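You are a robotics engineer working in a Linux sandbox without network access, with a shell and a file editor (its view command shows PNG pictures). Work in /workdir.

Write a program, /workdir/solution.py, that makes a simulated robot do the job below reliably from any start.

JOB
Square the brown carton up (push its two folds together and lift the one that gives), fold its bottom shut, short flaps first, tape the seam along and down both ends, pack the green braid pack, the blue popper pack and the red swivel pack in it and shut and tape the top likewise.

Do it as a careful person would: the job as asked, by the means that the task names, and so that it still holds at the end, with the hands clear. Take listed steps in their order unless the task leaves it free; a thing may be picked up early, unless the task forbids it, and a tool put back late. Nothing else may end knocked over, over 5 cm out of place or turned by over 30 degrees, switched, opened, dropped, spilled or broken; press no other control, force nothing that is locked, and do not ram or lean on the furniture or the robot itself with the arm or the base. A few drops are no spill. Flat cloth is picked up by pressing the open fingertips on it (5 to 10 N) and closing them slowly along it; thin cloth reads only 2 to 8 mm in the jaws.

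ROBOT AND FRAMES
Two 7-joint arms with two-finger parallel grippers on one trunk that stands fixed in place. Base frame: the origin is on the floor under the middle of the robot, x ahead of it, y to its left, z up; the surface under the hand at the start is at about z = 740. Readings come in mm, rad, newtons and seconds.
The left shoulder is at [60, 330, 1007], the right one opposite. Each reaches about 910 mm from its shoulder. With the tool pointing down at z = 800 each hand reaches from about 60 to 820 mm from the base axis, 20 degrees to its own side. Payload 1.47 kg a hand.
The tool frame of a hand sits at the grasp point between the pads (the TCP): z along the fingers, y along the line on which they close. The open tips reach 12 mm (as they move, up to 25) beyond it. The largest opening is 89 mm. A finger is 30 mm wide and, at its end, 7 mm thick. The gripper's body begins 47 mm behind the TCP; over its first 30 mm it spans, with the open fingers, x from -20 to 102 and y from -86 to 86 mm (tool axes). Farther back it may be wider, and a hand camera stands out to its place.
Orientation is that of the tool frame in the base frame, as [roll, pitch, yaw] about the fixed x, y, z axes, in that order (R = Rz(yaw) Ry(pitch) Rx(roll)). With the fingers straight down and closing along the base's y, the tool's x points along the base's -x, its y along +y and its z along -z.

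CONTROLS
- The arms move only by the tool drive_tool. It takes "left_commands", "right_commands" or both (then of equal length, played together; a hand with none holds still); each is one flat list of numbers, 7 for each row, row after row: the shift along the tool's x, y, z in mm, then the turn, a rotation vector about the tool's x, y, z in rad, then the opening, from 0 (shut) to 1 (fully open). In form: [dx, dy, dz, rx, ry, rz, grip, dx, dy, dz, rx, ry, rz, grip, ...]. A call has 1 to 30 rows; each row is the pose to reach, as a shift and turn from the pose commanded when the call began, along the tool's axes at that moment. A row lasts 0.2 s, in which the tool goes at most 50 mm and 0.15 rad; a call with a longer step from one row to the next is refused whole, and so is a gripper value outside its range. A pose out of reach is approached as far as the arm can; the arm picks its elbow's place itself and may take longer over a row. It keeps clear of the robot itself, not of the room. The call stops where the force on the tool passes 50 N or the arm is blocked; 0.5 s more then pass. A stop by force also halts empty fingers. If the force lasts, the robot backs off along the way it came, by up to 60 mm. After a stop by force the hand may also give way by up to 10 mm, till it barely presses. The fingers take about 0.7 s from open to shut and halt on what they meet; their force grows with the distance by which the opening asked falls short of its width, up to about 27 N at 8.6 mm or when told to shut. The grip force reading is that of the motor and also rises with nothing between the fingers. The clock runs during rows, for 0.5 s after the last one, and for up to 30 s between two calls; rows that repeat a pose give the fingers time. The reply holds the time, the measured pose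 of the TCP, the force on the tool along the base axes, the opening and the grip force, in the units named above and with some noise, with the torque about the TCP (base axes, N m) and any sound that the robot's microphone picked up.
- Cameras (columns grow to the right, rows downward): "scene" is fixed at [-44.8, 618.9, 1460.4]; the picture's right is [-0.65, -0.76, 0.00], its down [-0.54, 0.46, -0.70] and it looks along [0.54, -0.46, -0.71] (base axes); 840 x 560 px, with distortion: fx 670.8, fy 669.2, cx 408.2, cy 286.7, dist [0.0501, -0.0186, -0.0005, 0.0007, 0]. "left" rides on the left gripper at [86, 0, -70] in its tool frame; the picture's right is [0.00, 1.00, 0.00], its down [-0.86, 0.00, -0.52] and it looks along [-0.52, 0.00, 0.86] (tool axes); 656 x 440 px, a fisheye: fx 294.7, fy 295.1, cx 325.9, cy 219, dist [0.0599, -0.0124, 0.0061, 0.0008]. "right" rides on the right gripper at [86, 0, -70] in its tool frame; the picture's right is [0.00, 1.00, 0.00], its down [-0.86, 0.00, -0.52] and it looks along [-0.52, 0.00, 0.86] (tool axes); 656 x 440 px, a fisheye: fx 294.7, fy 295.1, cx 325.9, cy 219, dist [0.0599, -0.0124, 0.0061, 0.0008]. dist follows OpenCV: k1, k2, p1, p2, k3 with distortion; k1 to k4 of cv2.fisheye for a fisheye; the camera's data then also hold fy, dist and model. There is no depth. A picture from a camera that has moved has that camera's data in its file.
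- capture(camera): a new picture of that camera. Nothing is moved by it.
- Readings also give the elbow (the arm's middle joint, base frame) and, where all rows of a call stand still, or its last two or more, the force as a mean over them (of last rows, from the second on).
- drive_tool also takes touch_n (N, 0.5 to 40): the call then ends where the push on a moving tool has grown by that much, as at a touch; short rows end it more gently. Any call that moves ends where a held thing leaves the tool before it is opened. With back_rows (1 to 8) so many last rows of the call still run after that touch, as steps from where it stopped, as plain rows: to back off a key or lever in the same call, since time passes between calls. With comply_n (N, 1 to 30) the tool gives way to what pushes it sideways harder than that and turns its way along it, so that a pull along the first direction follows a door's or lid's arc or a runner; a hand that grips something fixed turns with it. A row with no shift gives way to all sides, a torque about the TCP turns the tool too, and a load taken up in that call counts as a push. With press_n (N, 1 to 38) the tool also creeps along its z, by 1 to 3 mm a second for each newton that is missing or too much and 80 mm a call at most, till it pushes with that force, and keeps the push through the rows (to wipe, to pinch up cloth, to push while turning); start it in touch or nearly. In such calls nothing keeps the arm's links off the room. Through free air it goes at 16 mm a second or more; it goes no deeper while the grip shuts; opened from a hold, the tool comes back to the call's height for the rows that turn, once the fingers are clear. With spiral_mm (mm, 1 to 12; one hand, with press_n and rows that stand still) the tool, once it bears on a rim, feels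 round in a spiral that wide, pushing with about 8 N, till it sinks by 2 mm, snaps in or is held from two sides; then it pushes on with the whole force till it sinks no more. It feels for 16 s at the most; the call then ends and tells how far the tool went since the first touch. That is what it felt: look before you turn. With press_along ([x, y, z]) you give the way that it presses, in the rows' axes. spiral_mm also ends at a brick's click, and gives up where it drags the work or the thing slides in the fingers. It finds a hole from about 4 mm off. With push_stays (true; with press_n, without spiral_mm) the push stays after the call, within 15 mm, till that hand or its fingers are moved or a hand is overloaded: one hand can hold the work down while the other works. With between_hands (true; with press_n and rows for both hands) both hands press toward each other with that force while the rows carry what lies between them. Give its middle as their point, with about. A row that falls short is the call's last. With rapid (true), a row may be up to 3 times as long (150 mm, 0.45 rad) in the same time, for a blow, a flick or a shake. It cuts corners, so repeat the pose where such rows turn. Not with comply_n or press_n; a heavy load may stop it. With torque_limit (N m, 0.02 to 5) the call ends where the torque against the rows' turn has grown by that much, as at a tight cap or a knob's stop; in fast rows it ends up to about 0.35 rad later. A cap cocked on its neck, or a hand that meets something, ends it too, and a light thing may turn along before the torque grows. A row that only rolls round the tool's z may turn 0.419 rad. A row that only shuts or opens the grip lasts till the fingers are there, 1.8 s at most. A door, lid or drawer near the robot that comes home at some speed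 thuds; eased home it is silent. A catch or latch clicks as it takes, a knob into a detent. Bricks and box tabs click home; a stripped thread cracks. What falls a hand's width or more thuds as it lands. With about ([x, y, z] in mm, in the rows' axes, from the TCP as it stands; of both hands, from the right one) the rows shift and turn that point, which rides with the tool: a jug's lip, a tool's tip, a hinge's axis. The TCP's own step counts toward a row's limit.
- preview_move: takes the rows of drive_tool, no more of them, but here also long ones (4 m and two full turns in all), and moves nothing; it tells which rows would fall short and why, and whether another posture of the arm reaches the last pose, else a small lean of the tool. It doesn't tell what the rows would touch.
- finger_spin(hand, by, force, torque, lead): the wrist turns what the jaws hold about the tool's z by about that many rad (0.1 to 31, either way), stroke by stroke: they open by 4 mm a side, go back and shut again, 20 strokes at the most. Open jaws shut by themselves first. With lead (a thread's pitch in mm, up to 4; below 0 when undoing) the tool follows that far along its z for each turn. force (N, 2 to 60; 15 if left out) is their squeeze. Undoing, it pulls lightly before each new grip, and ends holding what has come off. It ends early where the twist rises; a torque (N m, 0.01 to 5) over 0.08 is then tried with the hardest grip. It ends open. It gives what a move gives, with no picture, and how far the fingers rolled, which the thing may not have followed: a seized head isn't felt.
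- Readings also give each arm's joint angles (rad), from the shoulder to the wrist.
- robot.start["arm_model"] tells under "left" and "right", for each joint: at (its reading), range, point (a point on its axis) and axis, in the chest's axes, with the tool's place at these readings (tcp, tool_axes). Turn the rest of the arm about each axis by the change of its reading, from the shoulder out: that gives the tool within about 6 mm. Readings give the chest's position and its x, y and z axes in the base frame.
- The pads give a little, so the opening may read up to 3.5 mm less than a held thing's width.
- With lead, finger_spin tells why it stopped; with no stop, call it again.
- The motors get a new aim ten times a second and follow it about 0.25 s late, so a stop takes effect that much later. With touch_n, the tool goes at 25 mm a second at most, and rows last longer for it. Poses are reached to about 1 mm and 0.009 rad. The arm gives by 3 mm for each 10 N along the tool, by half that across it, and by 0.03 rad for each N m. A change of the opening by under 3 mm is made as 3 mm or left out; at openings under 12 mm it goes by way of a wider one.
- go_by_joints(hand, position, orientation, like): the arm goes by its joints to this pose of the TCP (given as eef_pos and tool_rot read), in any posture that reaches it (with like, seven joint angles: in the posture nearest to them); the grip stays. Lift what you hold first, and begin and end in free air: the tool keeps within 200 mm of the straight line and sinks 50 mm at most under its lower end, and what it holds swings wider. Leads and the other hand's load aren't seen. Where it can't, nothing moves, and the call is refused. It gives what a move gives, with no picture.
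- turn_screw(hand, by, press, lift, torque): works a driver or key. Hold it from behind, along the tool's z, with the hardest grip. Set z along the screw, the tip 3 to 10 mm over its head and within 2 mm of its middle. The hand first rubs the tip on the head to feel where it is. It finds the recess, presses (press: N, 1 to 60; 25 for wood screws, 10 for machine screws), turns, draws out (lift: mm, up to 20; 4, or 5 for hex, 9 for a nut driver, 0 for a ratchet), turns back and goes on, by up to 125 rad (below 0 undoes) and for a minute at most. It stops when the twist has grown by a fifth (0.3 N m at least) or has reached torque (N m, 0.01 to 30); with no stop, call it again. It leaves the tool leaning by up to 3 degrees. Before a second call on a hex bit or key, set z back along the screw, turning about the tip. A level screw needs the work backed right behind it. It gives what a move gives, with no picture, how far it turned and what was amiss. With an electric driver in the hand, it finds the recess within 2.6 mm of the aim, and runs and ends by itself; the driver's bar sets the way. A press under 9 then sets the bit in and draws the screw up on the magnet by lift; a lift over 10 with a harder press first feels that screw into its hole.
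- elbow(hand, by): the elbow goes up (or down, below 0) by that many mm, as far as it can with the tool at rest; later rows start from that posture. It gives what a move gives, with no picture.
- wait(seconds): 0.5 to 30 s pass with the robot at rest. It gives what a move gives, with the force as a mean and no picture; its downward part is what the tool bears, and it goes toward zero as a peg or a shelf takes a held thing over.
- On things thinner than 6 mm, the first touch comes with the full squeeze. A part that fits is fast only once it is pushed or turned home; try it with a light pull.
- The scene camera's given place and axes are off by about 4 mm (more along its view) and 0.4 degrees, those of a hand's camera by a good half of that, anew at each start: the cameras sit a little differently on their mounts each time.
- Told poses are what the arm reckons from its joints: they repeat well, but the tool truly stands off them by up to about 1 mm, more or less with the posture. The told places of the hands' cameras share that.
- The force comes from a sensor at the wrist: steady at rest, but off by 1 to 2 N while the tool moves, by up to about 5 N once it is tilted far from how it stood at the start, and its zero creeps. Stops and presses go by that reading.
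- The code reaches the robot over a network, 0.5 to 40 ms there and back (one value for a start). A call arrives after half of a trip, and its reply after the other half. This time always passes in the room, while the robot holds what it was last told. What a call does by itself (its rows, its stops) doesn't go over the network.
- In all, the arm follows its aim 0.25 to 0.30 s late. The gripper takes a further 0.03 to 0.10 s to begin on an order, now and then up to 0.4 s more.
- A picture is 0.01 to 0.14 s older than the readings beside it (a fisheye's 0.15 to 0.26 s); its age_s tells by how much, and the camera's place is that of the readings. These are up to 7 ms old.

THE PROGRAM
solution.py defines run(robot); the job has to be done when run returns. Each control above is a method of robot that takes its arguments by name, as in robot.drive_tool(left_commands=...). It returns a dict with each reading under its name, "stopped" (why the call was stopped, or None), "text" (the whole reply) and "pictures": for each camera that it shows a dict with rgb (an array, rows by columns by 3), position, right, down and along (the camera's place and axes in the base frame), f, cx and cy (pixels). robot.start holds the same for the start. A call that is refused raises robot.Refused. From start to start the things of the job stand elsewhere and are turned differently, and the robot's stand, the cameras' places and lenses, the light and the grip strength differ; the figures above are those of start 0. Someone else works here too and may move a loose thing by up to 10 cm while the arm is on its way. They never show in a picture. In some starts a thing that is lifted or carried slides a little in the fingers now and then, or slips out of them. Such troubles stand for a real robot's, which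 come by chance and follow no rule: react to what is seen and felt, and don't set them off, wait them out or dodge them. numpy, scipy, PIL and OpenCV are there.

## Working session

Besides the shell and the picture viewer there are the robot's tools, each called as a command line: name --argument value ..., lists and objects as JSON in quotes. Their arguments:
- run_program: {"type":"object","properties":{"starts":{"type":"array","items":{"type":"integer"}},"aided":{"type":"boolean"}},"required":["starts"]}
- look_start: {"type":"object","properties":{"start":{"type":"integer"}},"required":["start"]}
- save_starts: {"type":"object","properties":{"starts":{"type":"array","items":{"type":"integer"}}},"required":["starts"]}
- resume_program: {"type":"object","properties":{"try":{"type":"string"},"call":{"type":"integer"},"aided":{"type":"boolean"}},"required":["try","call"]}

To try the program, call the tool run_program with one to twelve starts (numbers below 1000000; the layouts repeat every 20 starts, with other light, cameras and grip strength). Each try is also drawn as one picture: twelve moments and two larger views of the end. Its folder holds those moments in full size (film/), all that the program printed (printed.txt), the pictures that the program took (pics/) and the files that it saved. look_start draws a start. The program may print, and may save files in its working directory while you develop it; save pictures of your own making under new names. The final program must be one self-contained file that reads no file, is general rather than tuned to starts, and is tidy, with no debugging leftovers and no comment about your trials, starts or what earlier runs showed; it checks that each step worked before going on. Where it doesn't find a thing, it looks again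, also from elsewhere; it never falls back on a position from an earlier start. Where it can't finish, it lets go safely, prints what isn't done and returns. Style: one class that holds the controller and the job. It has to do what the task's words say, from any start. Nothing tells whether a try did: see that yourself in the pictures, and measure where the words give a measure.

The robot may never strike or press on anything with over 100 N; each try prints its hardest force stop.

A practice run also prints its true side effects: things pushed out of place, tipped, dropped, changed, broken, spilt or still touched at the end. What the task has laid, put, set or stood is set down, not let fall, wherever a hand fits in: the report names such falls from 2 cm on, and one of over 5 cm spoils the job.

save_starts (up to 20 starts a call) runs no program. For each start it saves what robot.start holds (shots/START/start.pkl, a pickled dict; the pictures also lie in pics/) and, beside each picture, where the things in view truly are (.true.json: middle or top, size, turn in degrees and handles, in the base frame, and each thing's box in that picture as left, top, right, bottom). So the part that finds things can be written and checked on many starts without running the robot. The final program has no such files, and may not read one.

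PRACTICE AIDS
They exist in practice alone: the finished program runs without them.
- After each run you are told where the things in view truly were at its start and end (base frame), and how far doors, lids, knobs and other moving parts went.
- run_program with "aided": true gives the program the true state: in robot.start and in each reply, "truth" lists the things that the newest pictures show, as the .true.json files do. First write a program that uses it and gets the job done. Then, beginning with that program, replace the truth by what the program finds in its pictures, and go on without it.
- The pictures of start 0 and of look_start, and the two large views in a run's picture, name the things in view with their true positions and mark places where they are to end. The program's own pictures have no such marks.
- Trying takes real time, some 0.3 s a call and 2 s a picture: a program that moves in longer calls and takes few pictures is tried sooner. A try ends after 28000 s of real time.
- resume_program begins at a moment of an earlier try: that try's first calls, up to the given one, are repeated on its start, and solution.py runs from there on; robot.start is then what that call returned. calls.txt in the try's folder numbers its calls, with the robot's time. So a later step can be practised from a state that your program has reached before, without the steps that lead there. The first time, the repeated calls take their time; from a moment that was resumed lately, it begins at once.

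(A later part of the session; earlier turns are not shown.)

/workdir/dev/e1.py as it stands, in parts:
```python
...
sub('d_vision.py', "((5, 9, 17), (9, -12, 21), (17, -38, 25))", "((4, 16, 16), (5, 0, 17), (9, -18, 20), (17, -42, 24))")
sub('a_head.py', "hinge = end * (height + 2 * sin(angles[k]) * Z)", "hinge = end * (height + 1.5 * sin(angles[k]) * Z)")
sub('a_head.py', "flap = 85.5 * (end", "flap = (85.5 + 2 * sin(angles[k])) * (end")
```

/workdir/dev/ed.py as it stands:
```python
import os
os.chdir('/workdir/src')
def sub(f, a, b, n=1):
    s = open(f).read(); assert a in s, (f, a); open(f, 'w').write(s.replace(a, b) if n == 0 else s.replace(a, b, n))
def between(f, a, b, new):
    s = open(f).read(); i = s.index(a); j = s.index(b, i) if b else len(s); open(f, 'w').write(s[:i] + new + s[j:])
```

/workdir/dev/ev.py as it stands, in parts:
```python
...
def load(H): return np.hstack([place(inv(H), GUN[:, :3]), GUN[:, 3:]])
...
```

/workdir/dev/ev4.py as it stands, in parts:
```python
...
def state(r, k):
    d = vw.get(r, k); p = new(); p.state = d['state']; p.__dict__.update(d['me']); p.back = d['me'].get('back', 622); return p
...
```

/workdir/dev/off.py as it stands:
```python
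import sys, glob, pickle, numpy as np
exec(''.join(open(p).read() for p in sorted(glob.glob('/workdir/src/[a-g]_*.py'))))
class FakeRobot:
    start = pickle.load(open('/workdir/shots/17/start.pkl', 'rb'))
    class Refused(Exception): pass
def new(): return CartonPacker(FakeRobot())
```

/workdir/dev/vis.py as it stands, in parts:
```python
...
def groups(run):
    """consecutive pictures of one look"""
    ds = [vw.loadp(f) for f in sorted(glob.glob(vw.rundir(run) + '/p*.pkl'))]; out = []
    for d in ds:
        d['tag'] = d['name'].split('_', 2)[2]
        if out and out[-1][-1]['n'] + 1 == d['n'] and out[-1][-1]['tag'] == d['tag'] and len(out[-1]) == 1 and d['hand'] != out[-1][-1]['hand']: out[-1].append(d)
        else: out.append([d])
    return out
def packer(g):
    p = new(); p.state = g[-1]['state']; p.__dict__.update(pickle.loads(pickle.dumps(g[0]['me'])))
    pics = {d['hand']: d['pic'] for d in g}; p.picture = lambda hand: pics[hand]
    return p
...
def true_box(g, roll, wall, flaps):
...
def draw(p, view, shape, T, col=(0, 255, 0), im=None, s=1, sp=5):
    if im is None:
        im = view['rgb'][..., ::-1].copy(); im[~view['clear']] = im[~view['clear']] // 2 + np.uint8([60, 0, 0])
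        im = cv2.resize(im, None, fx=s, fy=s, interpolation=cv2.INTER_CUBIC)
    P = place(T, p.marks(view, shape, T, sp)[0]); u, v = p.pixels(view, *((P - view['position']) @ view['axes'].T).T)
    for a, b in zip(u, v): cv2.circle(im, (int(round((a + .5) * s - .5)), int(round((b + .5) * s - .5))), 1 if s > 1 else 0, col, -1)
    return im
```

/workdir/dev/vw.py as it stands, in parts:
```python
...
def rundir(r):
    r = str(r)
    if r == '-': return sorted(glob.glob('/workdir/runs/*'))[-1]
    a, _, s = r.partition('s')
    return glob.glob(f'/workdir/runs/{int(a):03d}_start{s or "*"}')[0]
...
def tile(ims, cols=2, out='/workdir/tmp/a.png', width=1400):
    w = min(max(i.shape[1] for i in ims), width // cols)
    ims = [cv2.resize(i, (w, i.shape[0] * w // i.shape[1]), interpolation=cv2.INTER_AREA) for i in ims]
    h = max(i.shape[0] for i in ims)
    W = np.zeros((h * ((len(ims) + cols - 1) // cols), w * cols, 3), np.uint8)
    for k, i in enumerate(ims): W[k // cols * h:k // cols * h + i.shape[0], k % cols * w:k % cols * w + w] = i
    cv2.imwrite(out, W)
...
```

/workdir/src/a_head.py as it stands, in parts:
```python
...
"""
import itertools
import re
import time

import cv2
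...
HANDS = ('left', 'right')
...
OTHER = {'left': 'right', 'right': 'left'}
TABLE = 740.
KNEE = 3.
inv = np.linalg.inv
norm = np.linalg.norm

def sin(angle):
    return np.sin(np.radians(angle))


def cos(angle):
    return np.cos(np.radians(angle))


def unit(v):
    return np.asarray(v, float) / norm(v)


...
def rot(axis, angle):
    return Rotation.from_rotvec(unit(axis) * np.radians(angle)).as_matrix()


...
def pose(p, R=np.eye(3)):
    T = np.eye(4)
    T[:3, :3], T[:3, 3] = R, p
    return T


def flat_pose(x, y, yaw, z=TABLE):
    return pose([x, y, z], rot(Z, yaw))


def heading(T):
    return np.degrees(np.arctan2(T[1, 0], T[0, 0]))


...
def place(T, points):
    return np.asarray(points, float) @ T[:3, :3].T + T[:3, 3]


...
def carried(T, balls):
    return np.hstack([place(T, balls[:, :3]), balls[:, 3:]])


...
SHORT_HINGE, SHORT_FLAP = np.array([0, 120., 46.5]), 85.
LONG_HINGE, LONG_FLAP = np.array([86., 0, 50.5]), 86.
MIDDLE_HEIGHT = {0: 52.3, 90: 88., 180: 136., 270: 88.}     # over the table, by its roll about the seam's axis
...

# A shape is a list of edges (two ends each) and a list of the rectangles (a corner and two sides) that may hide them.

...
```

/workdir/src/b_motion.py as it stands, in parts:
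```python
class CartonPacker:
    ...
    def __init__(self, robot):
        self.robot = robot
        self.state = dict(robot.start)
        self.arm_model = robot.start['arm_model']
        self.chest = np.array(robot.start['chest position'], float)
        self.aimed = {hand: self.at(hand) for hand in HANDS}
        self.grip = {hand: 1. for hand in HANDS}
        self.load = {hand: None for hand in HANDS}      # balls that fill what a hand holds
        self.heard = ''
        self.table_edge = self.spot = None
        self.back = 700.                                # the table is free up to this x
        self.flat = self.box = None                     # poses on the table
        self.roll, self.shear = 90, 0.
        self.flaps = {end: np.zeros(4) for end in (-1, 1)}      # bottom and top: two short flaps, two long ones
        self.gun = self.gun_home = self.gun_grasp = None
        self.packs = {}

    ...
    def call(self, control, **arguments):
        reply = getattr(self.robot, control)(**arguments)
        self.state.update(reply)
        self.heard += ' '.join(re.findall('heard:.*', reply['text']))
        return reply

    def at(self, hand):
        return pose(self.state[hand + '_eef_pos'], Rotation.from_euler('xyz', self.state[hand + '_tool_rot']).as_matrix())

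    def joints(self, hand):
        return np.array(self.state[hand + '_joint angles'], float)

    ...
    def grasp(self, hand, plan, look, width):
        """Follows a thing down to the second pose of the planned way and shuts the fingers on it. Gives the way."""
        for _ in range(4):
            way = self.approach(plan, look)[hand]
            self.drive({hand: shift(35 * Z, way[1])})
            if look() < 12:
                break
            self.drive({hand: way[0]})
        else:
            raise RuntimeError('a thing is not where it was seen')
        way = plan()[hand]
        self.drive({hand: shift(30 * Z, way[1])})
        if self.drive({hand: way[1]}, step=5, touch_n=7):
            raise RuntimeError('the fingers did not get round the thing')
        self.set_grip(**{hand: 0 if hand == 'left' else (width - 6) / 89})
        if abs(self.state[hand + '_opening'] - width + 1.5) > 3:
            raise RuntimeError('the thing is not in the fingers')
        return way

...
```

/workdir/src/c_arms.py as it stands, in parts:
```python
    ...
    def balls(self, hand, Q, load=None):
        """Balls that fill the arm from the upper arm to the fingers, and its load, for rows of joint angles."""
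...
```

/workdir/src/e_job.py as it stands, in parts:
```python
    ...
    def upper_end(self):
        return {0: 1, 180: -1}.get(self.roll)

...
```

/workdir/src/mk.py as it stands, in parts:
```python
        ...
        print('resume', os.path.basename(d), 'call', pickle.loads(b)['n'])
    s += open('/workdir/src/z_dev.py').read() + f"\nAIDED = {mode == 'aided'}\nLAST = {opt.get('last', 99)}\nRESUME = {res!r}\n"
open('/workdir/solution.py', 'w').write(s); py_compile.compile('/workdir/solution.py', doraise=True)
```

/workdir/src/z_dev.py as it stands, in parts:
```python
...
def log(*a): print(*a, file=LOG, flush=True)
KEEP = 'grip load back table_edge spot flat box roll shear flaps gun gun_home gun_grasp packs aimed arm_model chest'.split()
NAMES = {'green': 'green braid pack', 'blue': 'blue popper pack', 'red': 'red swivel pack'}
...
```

View /workdir/tmp/a.png

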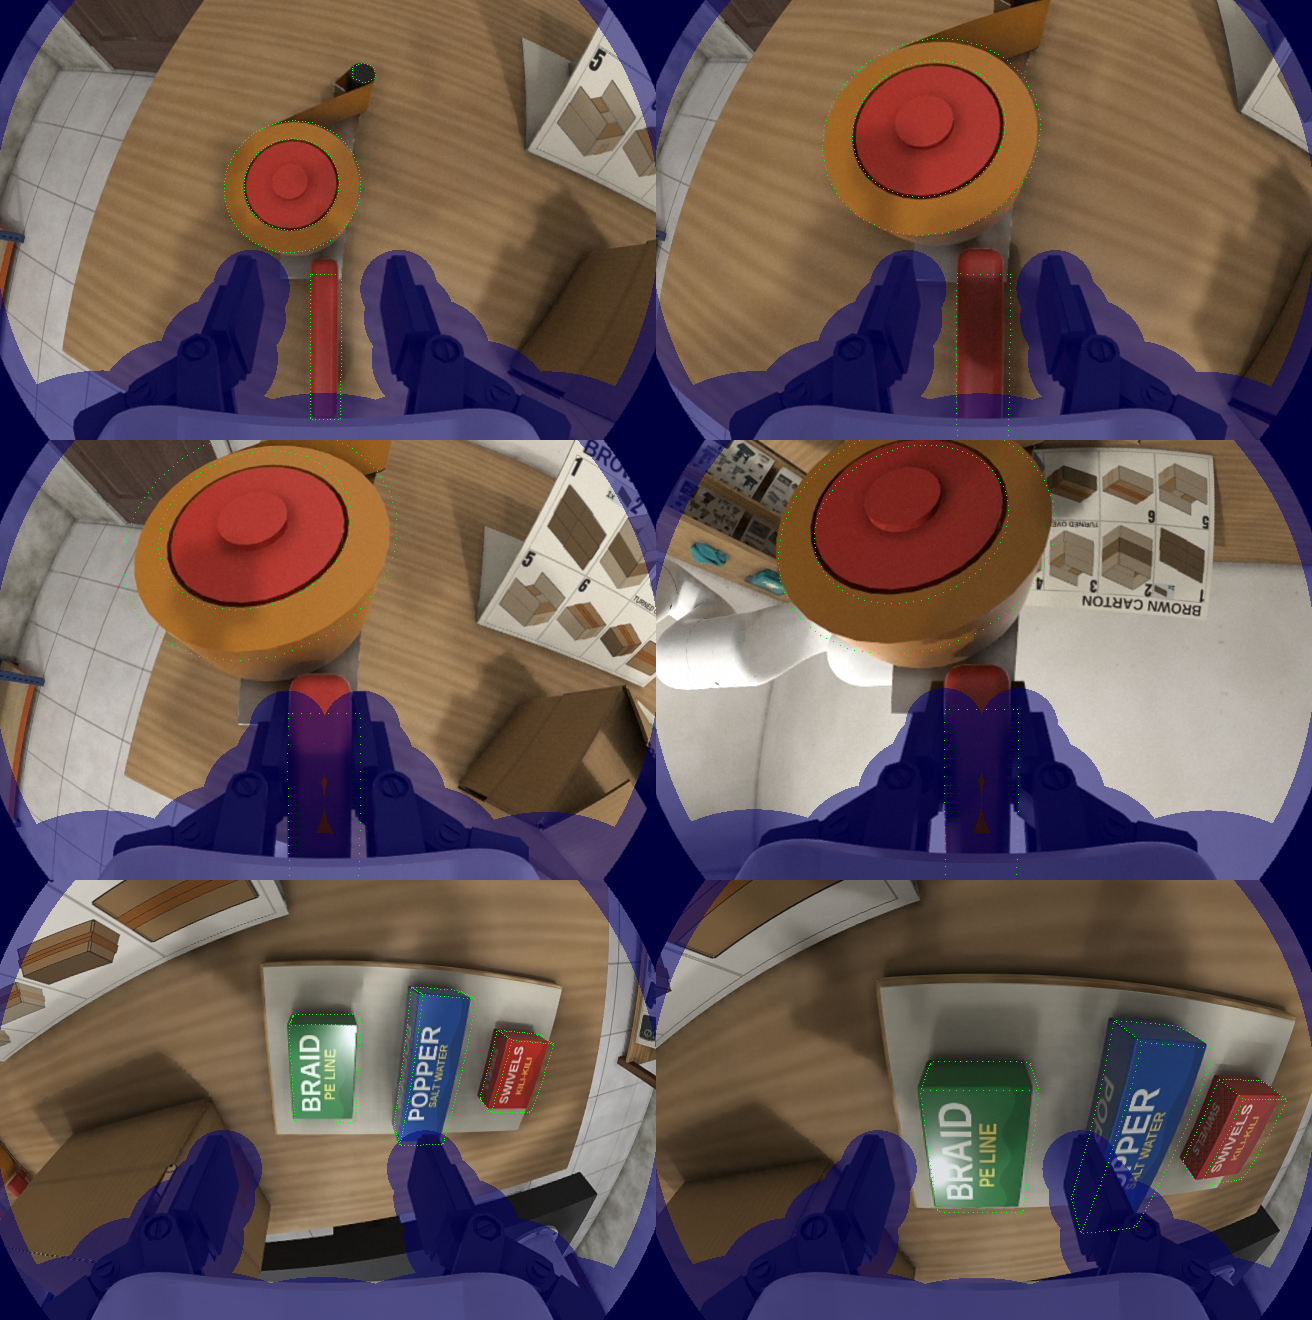

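```bash
cd /workdir/src; cp -r /workdir/src /workdir/tmp/src_aided_ok; cat > d_vision.py <<'E'

    # ------------------------------------------------------------------ pictures

    def picture(self, hand):
        return self.call('capture', camera=hand)['pictures'][hand]

    def look(self, hand, target):
        """A picture from a hand at rest, with its edges and the part that the robot hides in front of a target."""
        time.sleep(.4)
        view = dict(self.picture(hand), hand=hand, evidence={})
        view['told'] = pose(view['position'], np.transpose([view['right'], view['down'], view['along']]))
        view['camera'], view['rays'] = view['told'] @ self.mount[hand], self.rays(view)
        view['range'], half = norm(target - view['position']), self.state[hand + '_opening'] / 2
        own = [[x, side * (half + out), z, radius] for side in (-1, 1)
               for x, out, z, radius in ((9, 4, 17, 13), (0, 4, 14, 16), (0, 6, 0, 17), (0, 9, -18, 20), (0, 17, -42, 24))]
        own += [[0, y, -75, 42] for y in (-50, -25, 0, 25, 50)]
        other = self.balls(OTHER[hand], self.joints(OTHER[hand])[None], self.load[OTHER[hand]])[0]
        other = other[norm(other[:, :3] - view['position'], axis=1) < view['range']]
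        view['clear'] = view['rays'][..., 2] > cos(61)
        for *centre, radius in carried(inv(view['camera']), np.vstack([carried(self.at(hand), np.array(own)), other])):
            view['clear'] &= view['rays'] @ centre < np.sqrt(max(np.dot(centre, centre) - radius ** 2, 0))
        view['edges'] = self.edge_maps(view)
        light = np.log(cv2.GaussianBlur(view['rgb'].astype(np.float32), None, 1) + 6)
        view['tint'] = light - np.median(light[-20:, 250:400], (0, 1))      # the gripper's body is grey
        return view

    @staticmethod
    def bent(view, angle):
        """How far from the picture's middle, in focal lengths, the fisheye shows what lies at an angle (rad) to its axis."""
        k, square = np.float32(view['dist']), angle * angle
        return angle * (1 + square * (k[0] + square * (k[1] + square * (k[2] + square * k[3]))))

    def rays(self, view):
        """Each pixel's line of sight, along the camera's axes."""
        rows, columns = np.indices(view['rgb'].shape[:2])
        u, v = (columns - view['cx']) / view['f'], (rows - view['cy']) / view['fy']
        radius, angles = np.hypot(u, v) + 1e-9, np.linspace(0, 1.5, 300)
        angle = np.interp(radius, self.bent(view, angles), angles)
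        return np.dstack([u / radius * np.sin(angle), v / radius * np.sin(angle), np.cos(angle)]).astype(np.float32)

    def pixels(self, view, x, y, z):
        """The columns and rows of points given along the camera's axes."""
        radius = np.sqrt(x * x + y * y) + 1e-6
        scale = self.bent(view, np.minimum(np.arctan2(radius, z), 1.5)) / radius
        return view['cx'] + view['f'] * scale * x, view['cy'] + view['fy'] * scale * y

    def sample(self, view, image, points):
        """An image's values at points of the room."""
        u, v = self.pixels(view, *place(inv(view['camera']), points).T[:, None].astype(np.float32))
        return cv2.remap(image.astype(np.float32), u, v, cv2.INTER_LINEAR)[0]

    def calibrate(self, views):
        """Corrects how the cameras sit on the hands, so that the lines of sight to spots seen twice meet."""
        sift, pairs = cv2.SIFT_create(1200, contrastThreshold=.015), []
        for view in views:
            spots, view['looks'] = sift.detectAndCompute(cv2.cvtColor(view['rgb'], cv2.COLOR_RGB2GRAY), view['clear'].astype(np.uint8))
            spots = np.float32([[spot.pt for spot in spots]]) - .25
            rays = cv2.remap(view['rays'], spots, None, cv2.INTER_LINEAR)[0].astype(float)
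            view['spots'] = rays / norm(rays, axis=1, keepdims=True)
        for a, b in itertools.combinations(views, 2):
            alike = [(best.queryIdx, best.trainIdx) for best, second in cv2.BFMatcher().knnMatch(a['looks'], b['looks'], 2)
                     if best.distance < .8 * second.distance]
            if len(alike) > 15 and norm(a['position'] - b['position']) > 60:
                pairs.append((a, b, a['spots'][np.transpose(alike)[0]], b['spots'][np.transpose(alike)[1]]))

        def misses(errors):
            for hand, error in zip(HANDS, errors.reshape(2, 6) * MOUNT_ERROR):
                self.mount[hand] = pose(error[:3], Rotation.from_rotvec(np.radians(error[3:])).as_matrix())
            for view in views:
                view['camera'] = view['told'] @ self.mount[view['hand']]
            angles = []
            for a, b, A, B in pairs:
                A, B, base = A @ a['camera'][:3, :3].T, B @ b['camera'][:3, :3].T, unit((b['camera'] - a['camera'])[:3, 3])
                angles.append(np.cross(A, B) @ base / np.sqrt(2.001 - (A @ base) ** 2 - (B @ base) ** 2))
            return np.concatenate(angles)
        errors = np.zeros(12)
        for scale in (.006, .0015) if pairs else ():
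            fair = np.abs(misses(errors)) < 5 * scale
            errors = least_squares(lambda errors: np.append(misses(errors)[fair] / scale, errors), errors, loss='cauchy').x
            misses(errors)

    # ------------------------------------------------------------------ shapes in pictures

    @staticmethod
    def edge_maps(view):
        """For eight directions, how clearly an edge of brightness or colour runs through each pixel."""
        red, green, blue = np.moveaxis(np.log(view['rgb'].astype(np.float32) + 15), 2, 0)
        image = cv2.GaussianBlur(np.dstack([(red + green + blue) / 3, red - blue, 2 * (red - green)]), None, .7)
        slopes, maps = [cv2.Sobel(image, -1, 1 - k, k) for k in (0, 1)], []
        rows, columns = np.mgrid[-7:8, -7:8]
        for angle in np.arange(8) * 22.5:
            c, s = float(cos(angle)), float(sin(angle))
            streak = np.exp(-((c * columns + s * rows) / 5) ** 2 - ((c * rows - s * columns) / .7) ** 2)
            maps.append(norm(cv2.filter2D(c * slopes[1] - s * slopes[0], -1, streak / streak.sum()), axis=2))
        maps = np.dstack(maps)
        return maps / (maps + np.float32(KNEE * np.median(maps[view['clear']])))

    @staticmethod
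    def coloured(view, colour):
        weights, least = COLOURS[colour]
        return cv2.morphologyEx((view['tint'] @ weights > least).astype(np.float32), cv2.MORPH_CLOSE, np.ones((7, 7)))

    def evidence(self, view, colour, blur):
        """The edge maps less their surroundings and, as a ninth map, the colour; all widened by a blur in mm."""
        if (colour, blur) not in view['evidence']:
            sigma = max(.5, blur * view['f'] / view['range'])
            edges = cv2.GaussianBlur(view['edges'], None, sigma) - cv2.GaussianBlur(view['edges'], None, 4 + 2 * sigma)
            maps = np.dstack([edges, cv2.GaussianBlur(self.coloured(view, colour), None, sigma) - .7])
            view['evidence'][colour, blur] = np.pad(maps * view['clear'][..., None], ((1, 1), (1, 1), (0, 0))).astype(np.float16)
        return view['evidence'][colour, blur]

    @staticmethod
    def marks(view, shape, T, spacing):
        """Points on the edges and faces that a shape shows to the camera: their places, directions (none on faces) and weights."""
        edges, faces, camera = np.array(shape.edges, float), np.array(shape.faces, float), place(inv(T), view['camera'][:3, 3])
        lengths = norm(edges[:, 1] - edges[:, 0], axis=1)
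        counts = np.ceil(lengths / spacing).astype(int)
        owner, share = np.repeat(np.arange(len(edges)), counts), np.concatenate([(np.arange(n) + .5) / n for n in counts])
        runs = (edges[:, 1] - edges[:, 0])[owner]
        points, runs = edges[owner, 0] + share[:, None] * runs, runs / lengths[owner, None]
        weights = (lengths / counts)[owner] * norm(np.cross(runs, points - camera), axis=1) / norm(points - camera, axis=1)
        normals = np.cross(faces[:, 1], faces[:, 2])
        patches = np.array(list(itertools.product([1], (.15, .5, .85), (.15, .5, .85)))) @ faces
        areas = np.abs(((patches - camera) * normals[:, None]).sum(2)) / norm(patches - camera, axis=2) / 9
        points, runs = np.vstack([points, *patches]), np.vstack([runs, *0 * patches])
        weights = np.append(weights, areas * weights.sum() / areas.sum() / 4)
        into = inv(np.stack([faces[:, 1], faces[:, 2], normals / norm(normals, axis=1, keepdims=True)], 2))
        near, far = np.einsum('fij,fj->fi', into, camera - faces[:, 0]), np.einsum('fij,pfj->pfi', into, points[:, None] - faces[:, 0])
        behind = far[..., 2] * np.sign(near[:, 2]) < -1.5
        through = near[:, :2] + (far[..., :2] - near[:, :2]) * (near[:, 2] / np.where(behind, near[:, 2] - far[..., 2], 1))[..., None]
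        seen = ~(behind & (np.abs(through - .5) < .501).all(2)).any(1)
        return points[seen], runs[seen], weights[seen]

    def match(self, view, colour, marks, poses, blur):
        """For each pose and mark, how well the picture bears it out."""
        points, runs, weights = marks
        poses = (inv(view['camera']) @ poses)[:, :3].astype(np.float32)
        local = poses[..., :3] @ points.T.astype(np.float32) + poses[..., 3:]
        u, v = self.pixels(view, *local.transpose(1, 0, 2))
        ahead = self.pixels(view, *(local + poses[..., :3] @ runs.T.astype(np.float32)).transpose(1, 0, 2))
        layer = np.where(runs.any(1), np.rint(np.arctan2(ahead[1] - v, ahead[0] - u) * (8 / np.pi)).astype(int) % 8, 8)
        maps = self.evidence(view, colour, blur)
        return maps[np.clip(v + 1.5, 0, len(maps) - 1).astype(int), np.clip(u + 1.5, 0, maps.shape[1] - 1).astype(int), layer] * weights

    def support(self, views, shape, T):
        """How well the pictures bear out a shape at a pose, per length of its edges that they could show."""
        score, shown = 0, .25 * sum(norm(np.subtract(*edge)) for edge in shape.edges)
        for view in views:
            points, runs, weights = marks = self.marks(view, shape, T, 6)
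            score += self.match(view, shape.colour, marks, T[None], 1).sum()
            shown += self.sample(view, view['clear'], place(T, points)) @ (weights * runs.any(1))
        return score / shown

    def fit(self, views, shape, start, spread):
        """The pose of a shape that suits the pictures best, within a spread (three shifts, three turns) of a start."""
        size = np.ptp(np.reshape(shape.edges, (-1, 3)), axis=0).max()
        chance, spread, per_mm = np.random.default_rng(0), np.array(spread, float), np.repeat([.8, 100 / size], 3)
        blurs = [blur for blur in (10, 6, 3) if blur < spread.max() / 8] + [1.5, 1, 1]
        count = int(np.clip(3 * np.prod(np.maximum(spread / per_mm / blurs[0], 1)), 600, 40000))
        tries, best = chance.uniform(-1, 1, (count, 6)) * spread, start
        for stage, blur in enumerate(blurs):
            poses = np.tile(np.eye(4), (len(tries), 1, 1))
            poses[:, :3, :3], poses[:, :3, 3] = Rotation.from_rotvec(np.radians(tries[:, 3:])).as_matrix(), tries[:, :3]
            poses, scores = start @ poses, 0
            for view in views:
                marks = self.marks(view, shape, best, size / (9 if len(tries) > 2000 else 25))
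                scores = scores + np.concatenate([self.match(view, shape.colour, marks, poses[k:k + 1000], blur).sum(1)
                                                  for k in range(0, len(poses), 1000)])
            order = np.argsort(-scores)[:max(3, 60 >> stage)]
            best, jitter = poses[order[0]], chance.normal(0, 1, (600, 6)) * np.minimum(spread, blur * per_mm)
            tries = tries[order[np.arange(600) % len(order)]] + jitter * (np.arange(600) >= len(order))[:, None]
        return best
E
cd /workdir/dev; cat > e2.py <<'E'
from ed import *
sub('a_head.py', "import itertools\nimport re\nimport time\n", "import itertools\nimport time\nfrom collections import namedtuple\n")
sub('a_head.py', "KNEE = 3.\n", "KNEE = 3.\nMOUNT_ERROR = np.array([2.5, 2.5, 5, .3, .3, .3])      # how far a hand's camera may be off, in shifts and turns\n")
between('a_head.py', "# A shape is a list", None, '''# A colour: weights of the logarithms of red, green and blue, and their least sum.
COLOURS = {'brown': ((1, 0, -1), .25), 'white': ((-1, 0, 1), -.3), 'green': ((-.6, 1, -.4), .2), 'blue': ((-.6, -.4, 1), .3),
           'red': ((1, -1, 0), .6)}
# Edges (two ends each) and faces (a corner and two sides each) of a colour.
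Shape = namedtuple('Shape', 'edges faces colour')


def block(size, colour, at=(0, 0, 0)):
    """A block that stands on a point."""
    sides, corner = np.diag(size), np.subtract(at, [size[0] / 2, size[1] / 2, 0])
    edges, faces = [], []
    for k in range(3):
        a, b, c = np.roll(sides, k, 0)
        edges += [[corner + i * b + j * c, corner + a + i * b + j * c] for i in (0, 1) for j in (0, 1)]
        faces += [[corner + i * a, b, c] for i in (0, 1)]
    return Shape(edges, faces, colour)


def circle(x, y, z, radius, count=24):
    points = [[x + radius * cos(a), y + radius * sin(a), z] for a in np.linspace(0, 360, count + 1)]
    return list(zip(points, points[1:]))


def gun_shape():
    edges, faces, colour = block((128, 23, 20), 'red', (-89, -17, -8))
    rings = circle(36, 11, 24, 54.5) + circle(36, 11, 24, 37) + circle(36, 11, 30, 14, 12) + circle(142, -50, 25, 12, 8)
    return Shape(edges + rings, faces + [[[9, -16, 24], 54 * X, 54 * Y]], colour)


def carton_shape(roll, wall, flaps):
    """The carton over the point of the table under its middle, by the angles of its walls and flaps."""
    across, along = 3.5 + 85 * sin(wall), np.array([0, 121.5 + 2 * sin(wall), 0])
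    front = np.array([across, 85 * cos(wall), 0])
    walls = ((-front - along, front - along), (front + along, along - front), (along - front, -front - along), (front - along, front + along))
    edges, faces = [], []
    for k, (a, b) in enumerate(walls):
        run, height = unit(b - a), (SHORT_HINGE if k < 2 else LONG_HINGE)[2] * Z
        edges.append([a - 47 * Z, a + 47 * Z])
        faces.append([a - height, b - a, 2 * height])
        for end, angles in flaps.items():
            hinge = end * (height + 1.5 * sin(angles[k]) * Z)
            c, d = a + hinge + 3 * run, b + hinge - 3 * run
            flap = (85.5 + 2 * sin(angles[k])) * (end * Z * cos(angles[k]) + np.cross(Z, run) * sin(angles[k]))
            edges += [[c, d], [c, c + flap], [d, d + flap]] + [[c + flap, d + flap]] * int(angles[k] < 85)
            faces.append([c, d - c, flap])
    R, middle = rot(Y, roll), (across if roll % 180 else MIDDLE_HEIGHT[roll]) * Z
    return Shape(np.array(edges) @ R.T + middle, np.array(faces) @ R.T + [middle, 0 * Z, 0 * Z], 'brown')
''')
sub('b_motion.py', "        self.heard = ''\n", "        self.mount = {hand: np.eye(4) for hand in HANDS}      # corrects the told pose of a hand's camera\n")
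sub('b_motion.py', "        self.heard += ' '.join(re.findall('heard:.*', reply['text']))\n", "")
sub('z_dev.py', "aimed arm_model chest'", "aimed arm_model chest mount'")
E
python3 e2.py; cd /workdir/dev
python3 - <<'E'
s = open('vis.py').read()
s = s[:s.index("    P = place(T, p.marks")] + """    P, runs, w = p.marks(view, shape, T, sp); u, v = p.pixels(view, *place(inv(view['camera']) @ T, P).T)
    for a, b in zip(u, v): cv2.circle(im, (int(round((a + .5) * s - .5)), int(round((b + .5) * s - .5))), 1 if s > 1 else 0, col, -1)
    return im
def mount_of(run):
    f = vw.rundir(run) + '/mount.pkl'
    if not os.path.exists(f):
        views = []
        for g in groups(run):
            p = packer(g)
            for d in g:
                if len(views) < 2 or d['n'] % 2: v = p.look(d['hand'], np.array([450, 100, 800.])); del v['edges'], v['tint']; views.append(v)
        p.calibrate(views[:18]); pickle.dump(p.mount, open(f, 'wb'))
    return pickle.load(open(f, 'rb'))
def mstr(m): return ' | '.join(str(np.append(m[h][:3, 3], np.degrees(Rotation.from_matrix(m[h][:3, :3]).as_rotvec())).round(2).tolist()) for h in HANDS)
"""
open('vis.py', 'w').write(s)
E
cat > t1.py <<'E'
from vis import *
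import sys
for run in sys.argv[1:]:
  m = mount_of(run); print(mstr(m))
  for g in groups(run):
    if g[0]['tag'] != 'find_box': continue
    p = packer(g); p.mount = m; T, wall, flaps = true_box(g, p.roll, 90 + p.shear, p.flaps)
    if T is None: continue
    t0 = time.time()
    views = [p.look(d['hand'], p.box[:3, 3] + 130 * Z) for d in g]; t1 = time.time()
    shape = carton_shape(p.roll, 90 + p.shear, p.flaps)
    rng = np.random.default_rng(g[0]['n']); start = T @ flat_pose(*rng.uniform(-70, 70, 2), rng.uniform(-15, 15), 0)
    F = p.fit(views, shape, start, (110, 110, 0, 0, 0, 25)); t2 = time.time()
    s = p.support(views, shape, F); st = p.support(views, carton_shape(p.roll, wall, flaps), T)
    e = inv(T) @ F; up = p.upper_end() or 1
    print(g[0]['name'][:9], len(g), g[0]['who'][-5][:12].ljust(12), 'r%3d' % p.roll, 'err %5.1f %5.1f %5.1f' % (*e[:2, 3], heading(e)), 'sup %.3f/%.3f' % (s, st), '%.1f %.1f' % (t1 - t0, t2 - t1))
E
python3 t1.py 33s0 33s5
```

```text
[1.38, -1.96, -0.71, -0.19, 0.0, 0.05] | [2.57, 1.83, -2.28, 0.05, 0.03, 0.44]
33s0 005_ 2 square       r 90 err  -0.5  -0.3  -1.1 sup 0.163/0.158 0.7 0.9
33s0 007_ 2 carry        r 90 err  -0.5  -0.2  -1.9 sup 0.167/0.155 0.7 1.0
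33s0 009_ 2 carry        r180 err   1.3  -2.6  -0.6 sup 0.151/0.146 0.6 0.9
33s0 011_ 2 fold_short_f r180 err  -0.3  -2.2  -0.4 sup 0.154/0.130 0.6 1.0
33s0 013_ 2 fold         r180 err  -2.0  -1.2   0.3 sup 0.140/0.134 0.6 0.9
33s0 015_ 2 fold_long_fl r180 err  -0.6  -1.7  -0.4 sup 0.184/0.156 0.7 1.1
33s0 017_ 2 fold_long_fl r180 err   1.4  -1.7  -0.5 sup 0.106/0.140 0.7 1.0
33s0 019_ 2 fold         r180 err  -0.4  -0.5   1.5 sup 0.130/0.148 0.6 0.8
33s0 021_ 2 carry        r180 err  -0.6  -0.3   0.0 sup 0.182/0.179 0.7 1.0
33s0 023_ 2 carry        r180 err   0.5   0.9   0.8 sup 0.187/0.186 0.7 0.9
33s0 029_ 1 approach     r180 err   0.9   1.4   0.4 sup 0.128/0.112 0.3 0.6
33s0 030_ 1 tape         r180 err  -2.6   0.9   0.6 sup 0.141/0.119 0.3 0.4
33s0 031_ 1 approach     r180 err  -0.9  -1.4   0.4 sup 0.157/0.142 0.3 0.5
33s0 033_ 1 tape         r180 err  -3.1   4.2   1.1 sup 0.141/0.070 0.3 0.4
33s0 036_ 2 tape         r180 err   1.3   0.1   0.3 sup 0.181/0.179 0.6 0.9
33s0 038_ 2 carry        r180 err  -2.3  -2.9  -1.2 sup 0.172/0.156 0.6 0.9
33s0 040_ 2 carry        r270 err  -2.9   1.5   0.1 sup 0.170/0.145 0.7 0.9
33s0 042_ 2 carry        r270 err  -1.2  -2.2  -0.9 sup 0.160/0.150 0.7 1.0
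33s0 044_ 2 carry        r  0 err  -1.6   1.0   0.1 sup 0.149/0.139 0.6 0.9
[3.93, 2.63, 5.39, -0.31, -0.21, 0.25] | [-1.35, 1.96, -8.13, -0.25, 0.28, 0.15]
33s5 005_ 2 square       r 90 err  -3.2  -2.2   0.3 sup 0.179/0.158 0.6 0.9
33s5 007_ 2 carry        r 90 err   1.8  -2.1  -0.3 sup 0.149/0.130 0.7 1.0
33s5 009_ 2 carry        r180 err   1.5  -3.7  -0.3 sup 0.163/0.141 0.6 0.9
33s5 011_ 2 fold_short_f r180 err   2.8  -2.1  -0.3 sup 0.147/0.112 0.6 1.0
33s5 013_ 2 fold         r180 err  -0.7  -1.7   0.4 sup 0.167/0.158 0.6 0.8
33s5 015_ 2 fold_long_fl r180 err  -2.4  -0.9   0.2 sup 0.173/0.158 0.7 1.0
33s5 017_ 2 fold_long_fl r180 err  -3.1  -3.8  -0.0 sup 0.113/0.127 0.6 1.0
33s5 019_ 2 fold         r180 err  -0.4  -1.4   0.5 sup 0.133/0.159 0.6 0.9
33s5 021_ 2 carry        r180 err   1.7  -2.5   0.4 sup 0.194/0.138 0.6 0.9
33s5 023_ 2 carry        r180 err   1.7  -2.1   0.3 sup 0.196/0.182 0.6 0.8
33s5 029_ 1 approach     r180 err   4.4  -0.2   0.2 sup 0.139/0.039 0.3 0.5
33s5 030_ 1 tape         r180 err   0.7  -1.3   0.9 sup 0.138/0.129 0.3 0.4
33s5 031_ 1 approach     r180 err   1.0  -1.4   0.3 sup 0.166/0.149 0.3 0.5
33s5 033_ 1 tape         r180 err  -0.4   0.3   0.4 sup 0.157/0.155 0.3 0.4
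33s5 036_ 2 tape         r180 err   0.5  -2.0  -0.5 sup 0.185/0.166 0.6 0.8
33s5 038_ 2 carry        r180 err   1.4  -4.2  -1.2 sup 0.161/0.110 0.6 1.0
33s5 040_ 2 carry        r180 err   1.5  -4.0  -1.5 sup 0.158/0.111 0.6 0.9
33s5 042_ 2 carry        r270 err  -2.7  -1.8   0.3 sup 0.159/0.129 0.6 0.9
33s5 044_ 2 carry        r270 err   1.7  -2.8   0.2 sup 0.162/0.139 0.6 0.9
33s5 046_ 2 carry        r  0 err   0.0  -3.3  -0.0 sup 0.163/0.150 0.6 0.9
```

```bash
cd /workdir/dev; cat > t6.py <<'E'
from vis import *
import sys
def polish(p, views, shape, T, blur, top, rounds=3):
    rng = np.random.default_rng(0); size = 250
    marks = [p.marks(v, shape, T, 8) for v in views]
    for r in range(rounds):
        tries = rng.normal(0, 1, (500, 3)) * [1.5, 1.5, .7]
        poses = np.array([T @ flat_pose(*t, 0) for t in tries])
        s = sum(p.match(v, shape.colour, m, poses, blur).sum(1) for v, m in zip(views, marks))
        T = T @ flat_pose(*tries[np.argsort(-s)[:top]].mean(0), 0)
    return T
V = [(1, 3), (1, 40), (1.5, 30), (2, 30), (3, 30)]; E = {v: [] for v in V}; kinds = []
for run in sys.argv[1:]:
  m = mount_of(run)
  for g in groups(run):
    if g[0]['tag'] != 'find_box' or len(g) < 2: continue
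    p = packer(g); p.mount = m; T, wall, flaps = true_box(g, p.roll, 90 + p.shear, p.flaps)
    if T is None: continue
    views = [p.look(d['hand'], p.box[:3, 3] + 130 * Z) for d in g]; shape = carton_shape(p.roll, wall, flaps)
    for v in V:
        e = inv(T) @ polish(p, views, shape, T, *v); E[v].append([*e[:2, 3], heading(e)])
    kinds.append((p.roll, g[0]['who'][-6][:5] == 'appro' or g[0]['who'][-4][:5] == 'appro'))
for v in V: e = np.array(E[v]); print(v, len(e), e.mean(0).round(2), e.std(0).round(2), abs(e).max(0).round(1))
for k in sorted(set(kinds)): e = np.array(E[V[3]])[[x == k for x in kinds]]; print(k, len(e), e.mean(0).round(2), e.std(0).round(2))
E
python3 t6.py 33s0 33s5 33s1 33s3 22
```

```text
(1, 3) 57 [-0.3  -1.04 -0.1 ] [1.47 1.85 0.59] [3.6 8.9 1.6]
(1, 40) 57 [-0.16 -0.96 -0.07] [1.44 1.61 0.56] [3.5 5.  1.7]
(1.5, 30) 57 [-0.06 -0.97 -0.11] [1.35 1.75 0.57] [3.8 7.  1.5]
(2, 30) 57 [ 0.09 -0.99 -0.08] [1.28 1.8  0.51] [3.8 7.5 1.4]
(3, 30) 57 [ 0.49 -0.94 -0.07] [1.34 1.81 0.48] [3.7 7.4 1.5]
(0, False) 2 [ 0.1  -1.13  0.35] [0.07 1.67 0.3 ]
(90, False) 5 [-0.37 -0.34 -0.01] [0.93 1.13 0.32]
(90, True) 5 [-0.01 -2.13 -0.62] [0.89 2.96 0.47]
(180, False) 19 [ 0.54 -0.5   0.25] [1.31 1.41 0.35]
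(180, True) 22 [ 0.01 -1.17 -0.3 ] [1.23 1.63 0.48]
(270, False) 2 [-2.13 -0.22  0.38] [0.42 1.91 0.03]
(270, True) 2 [ 0.15 -3.05 -0.42] [1.37 0.79 0.03]
```

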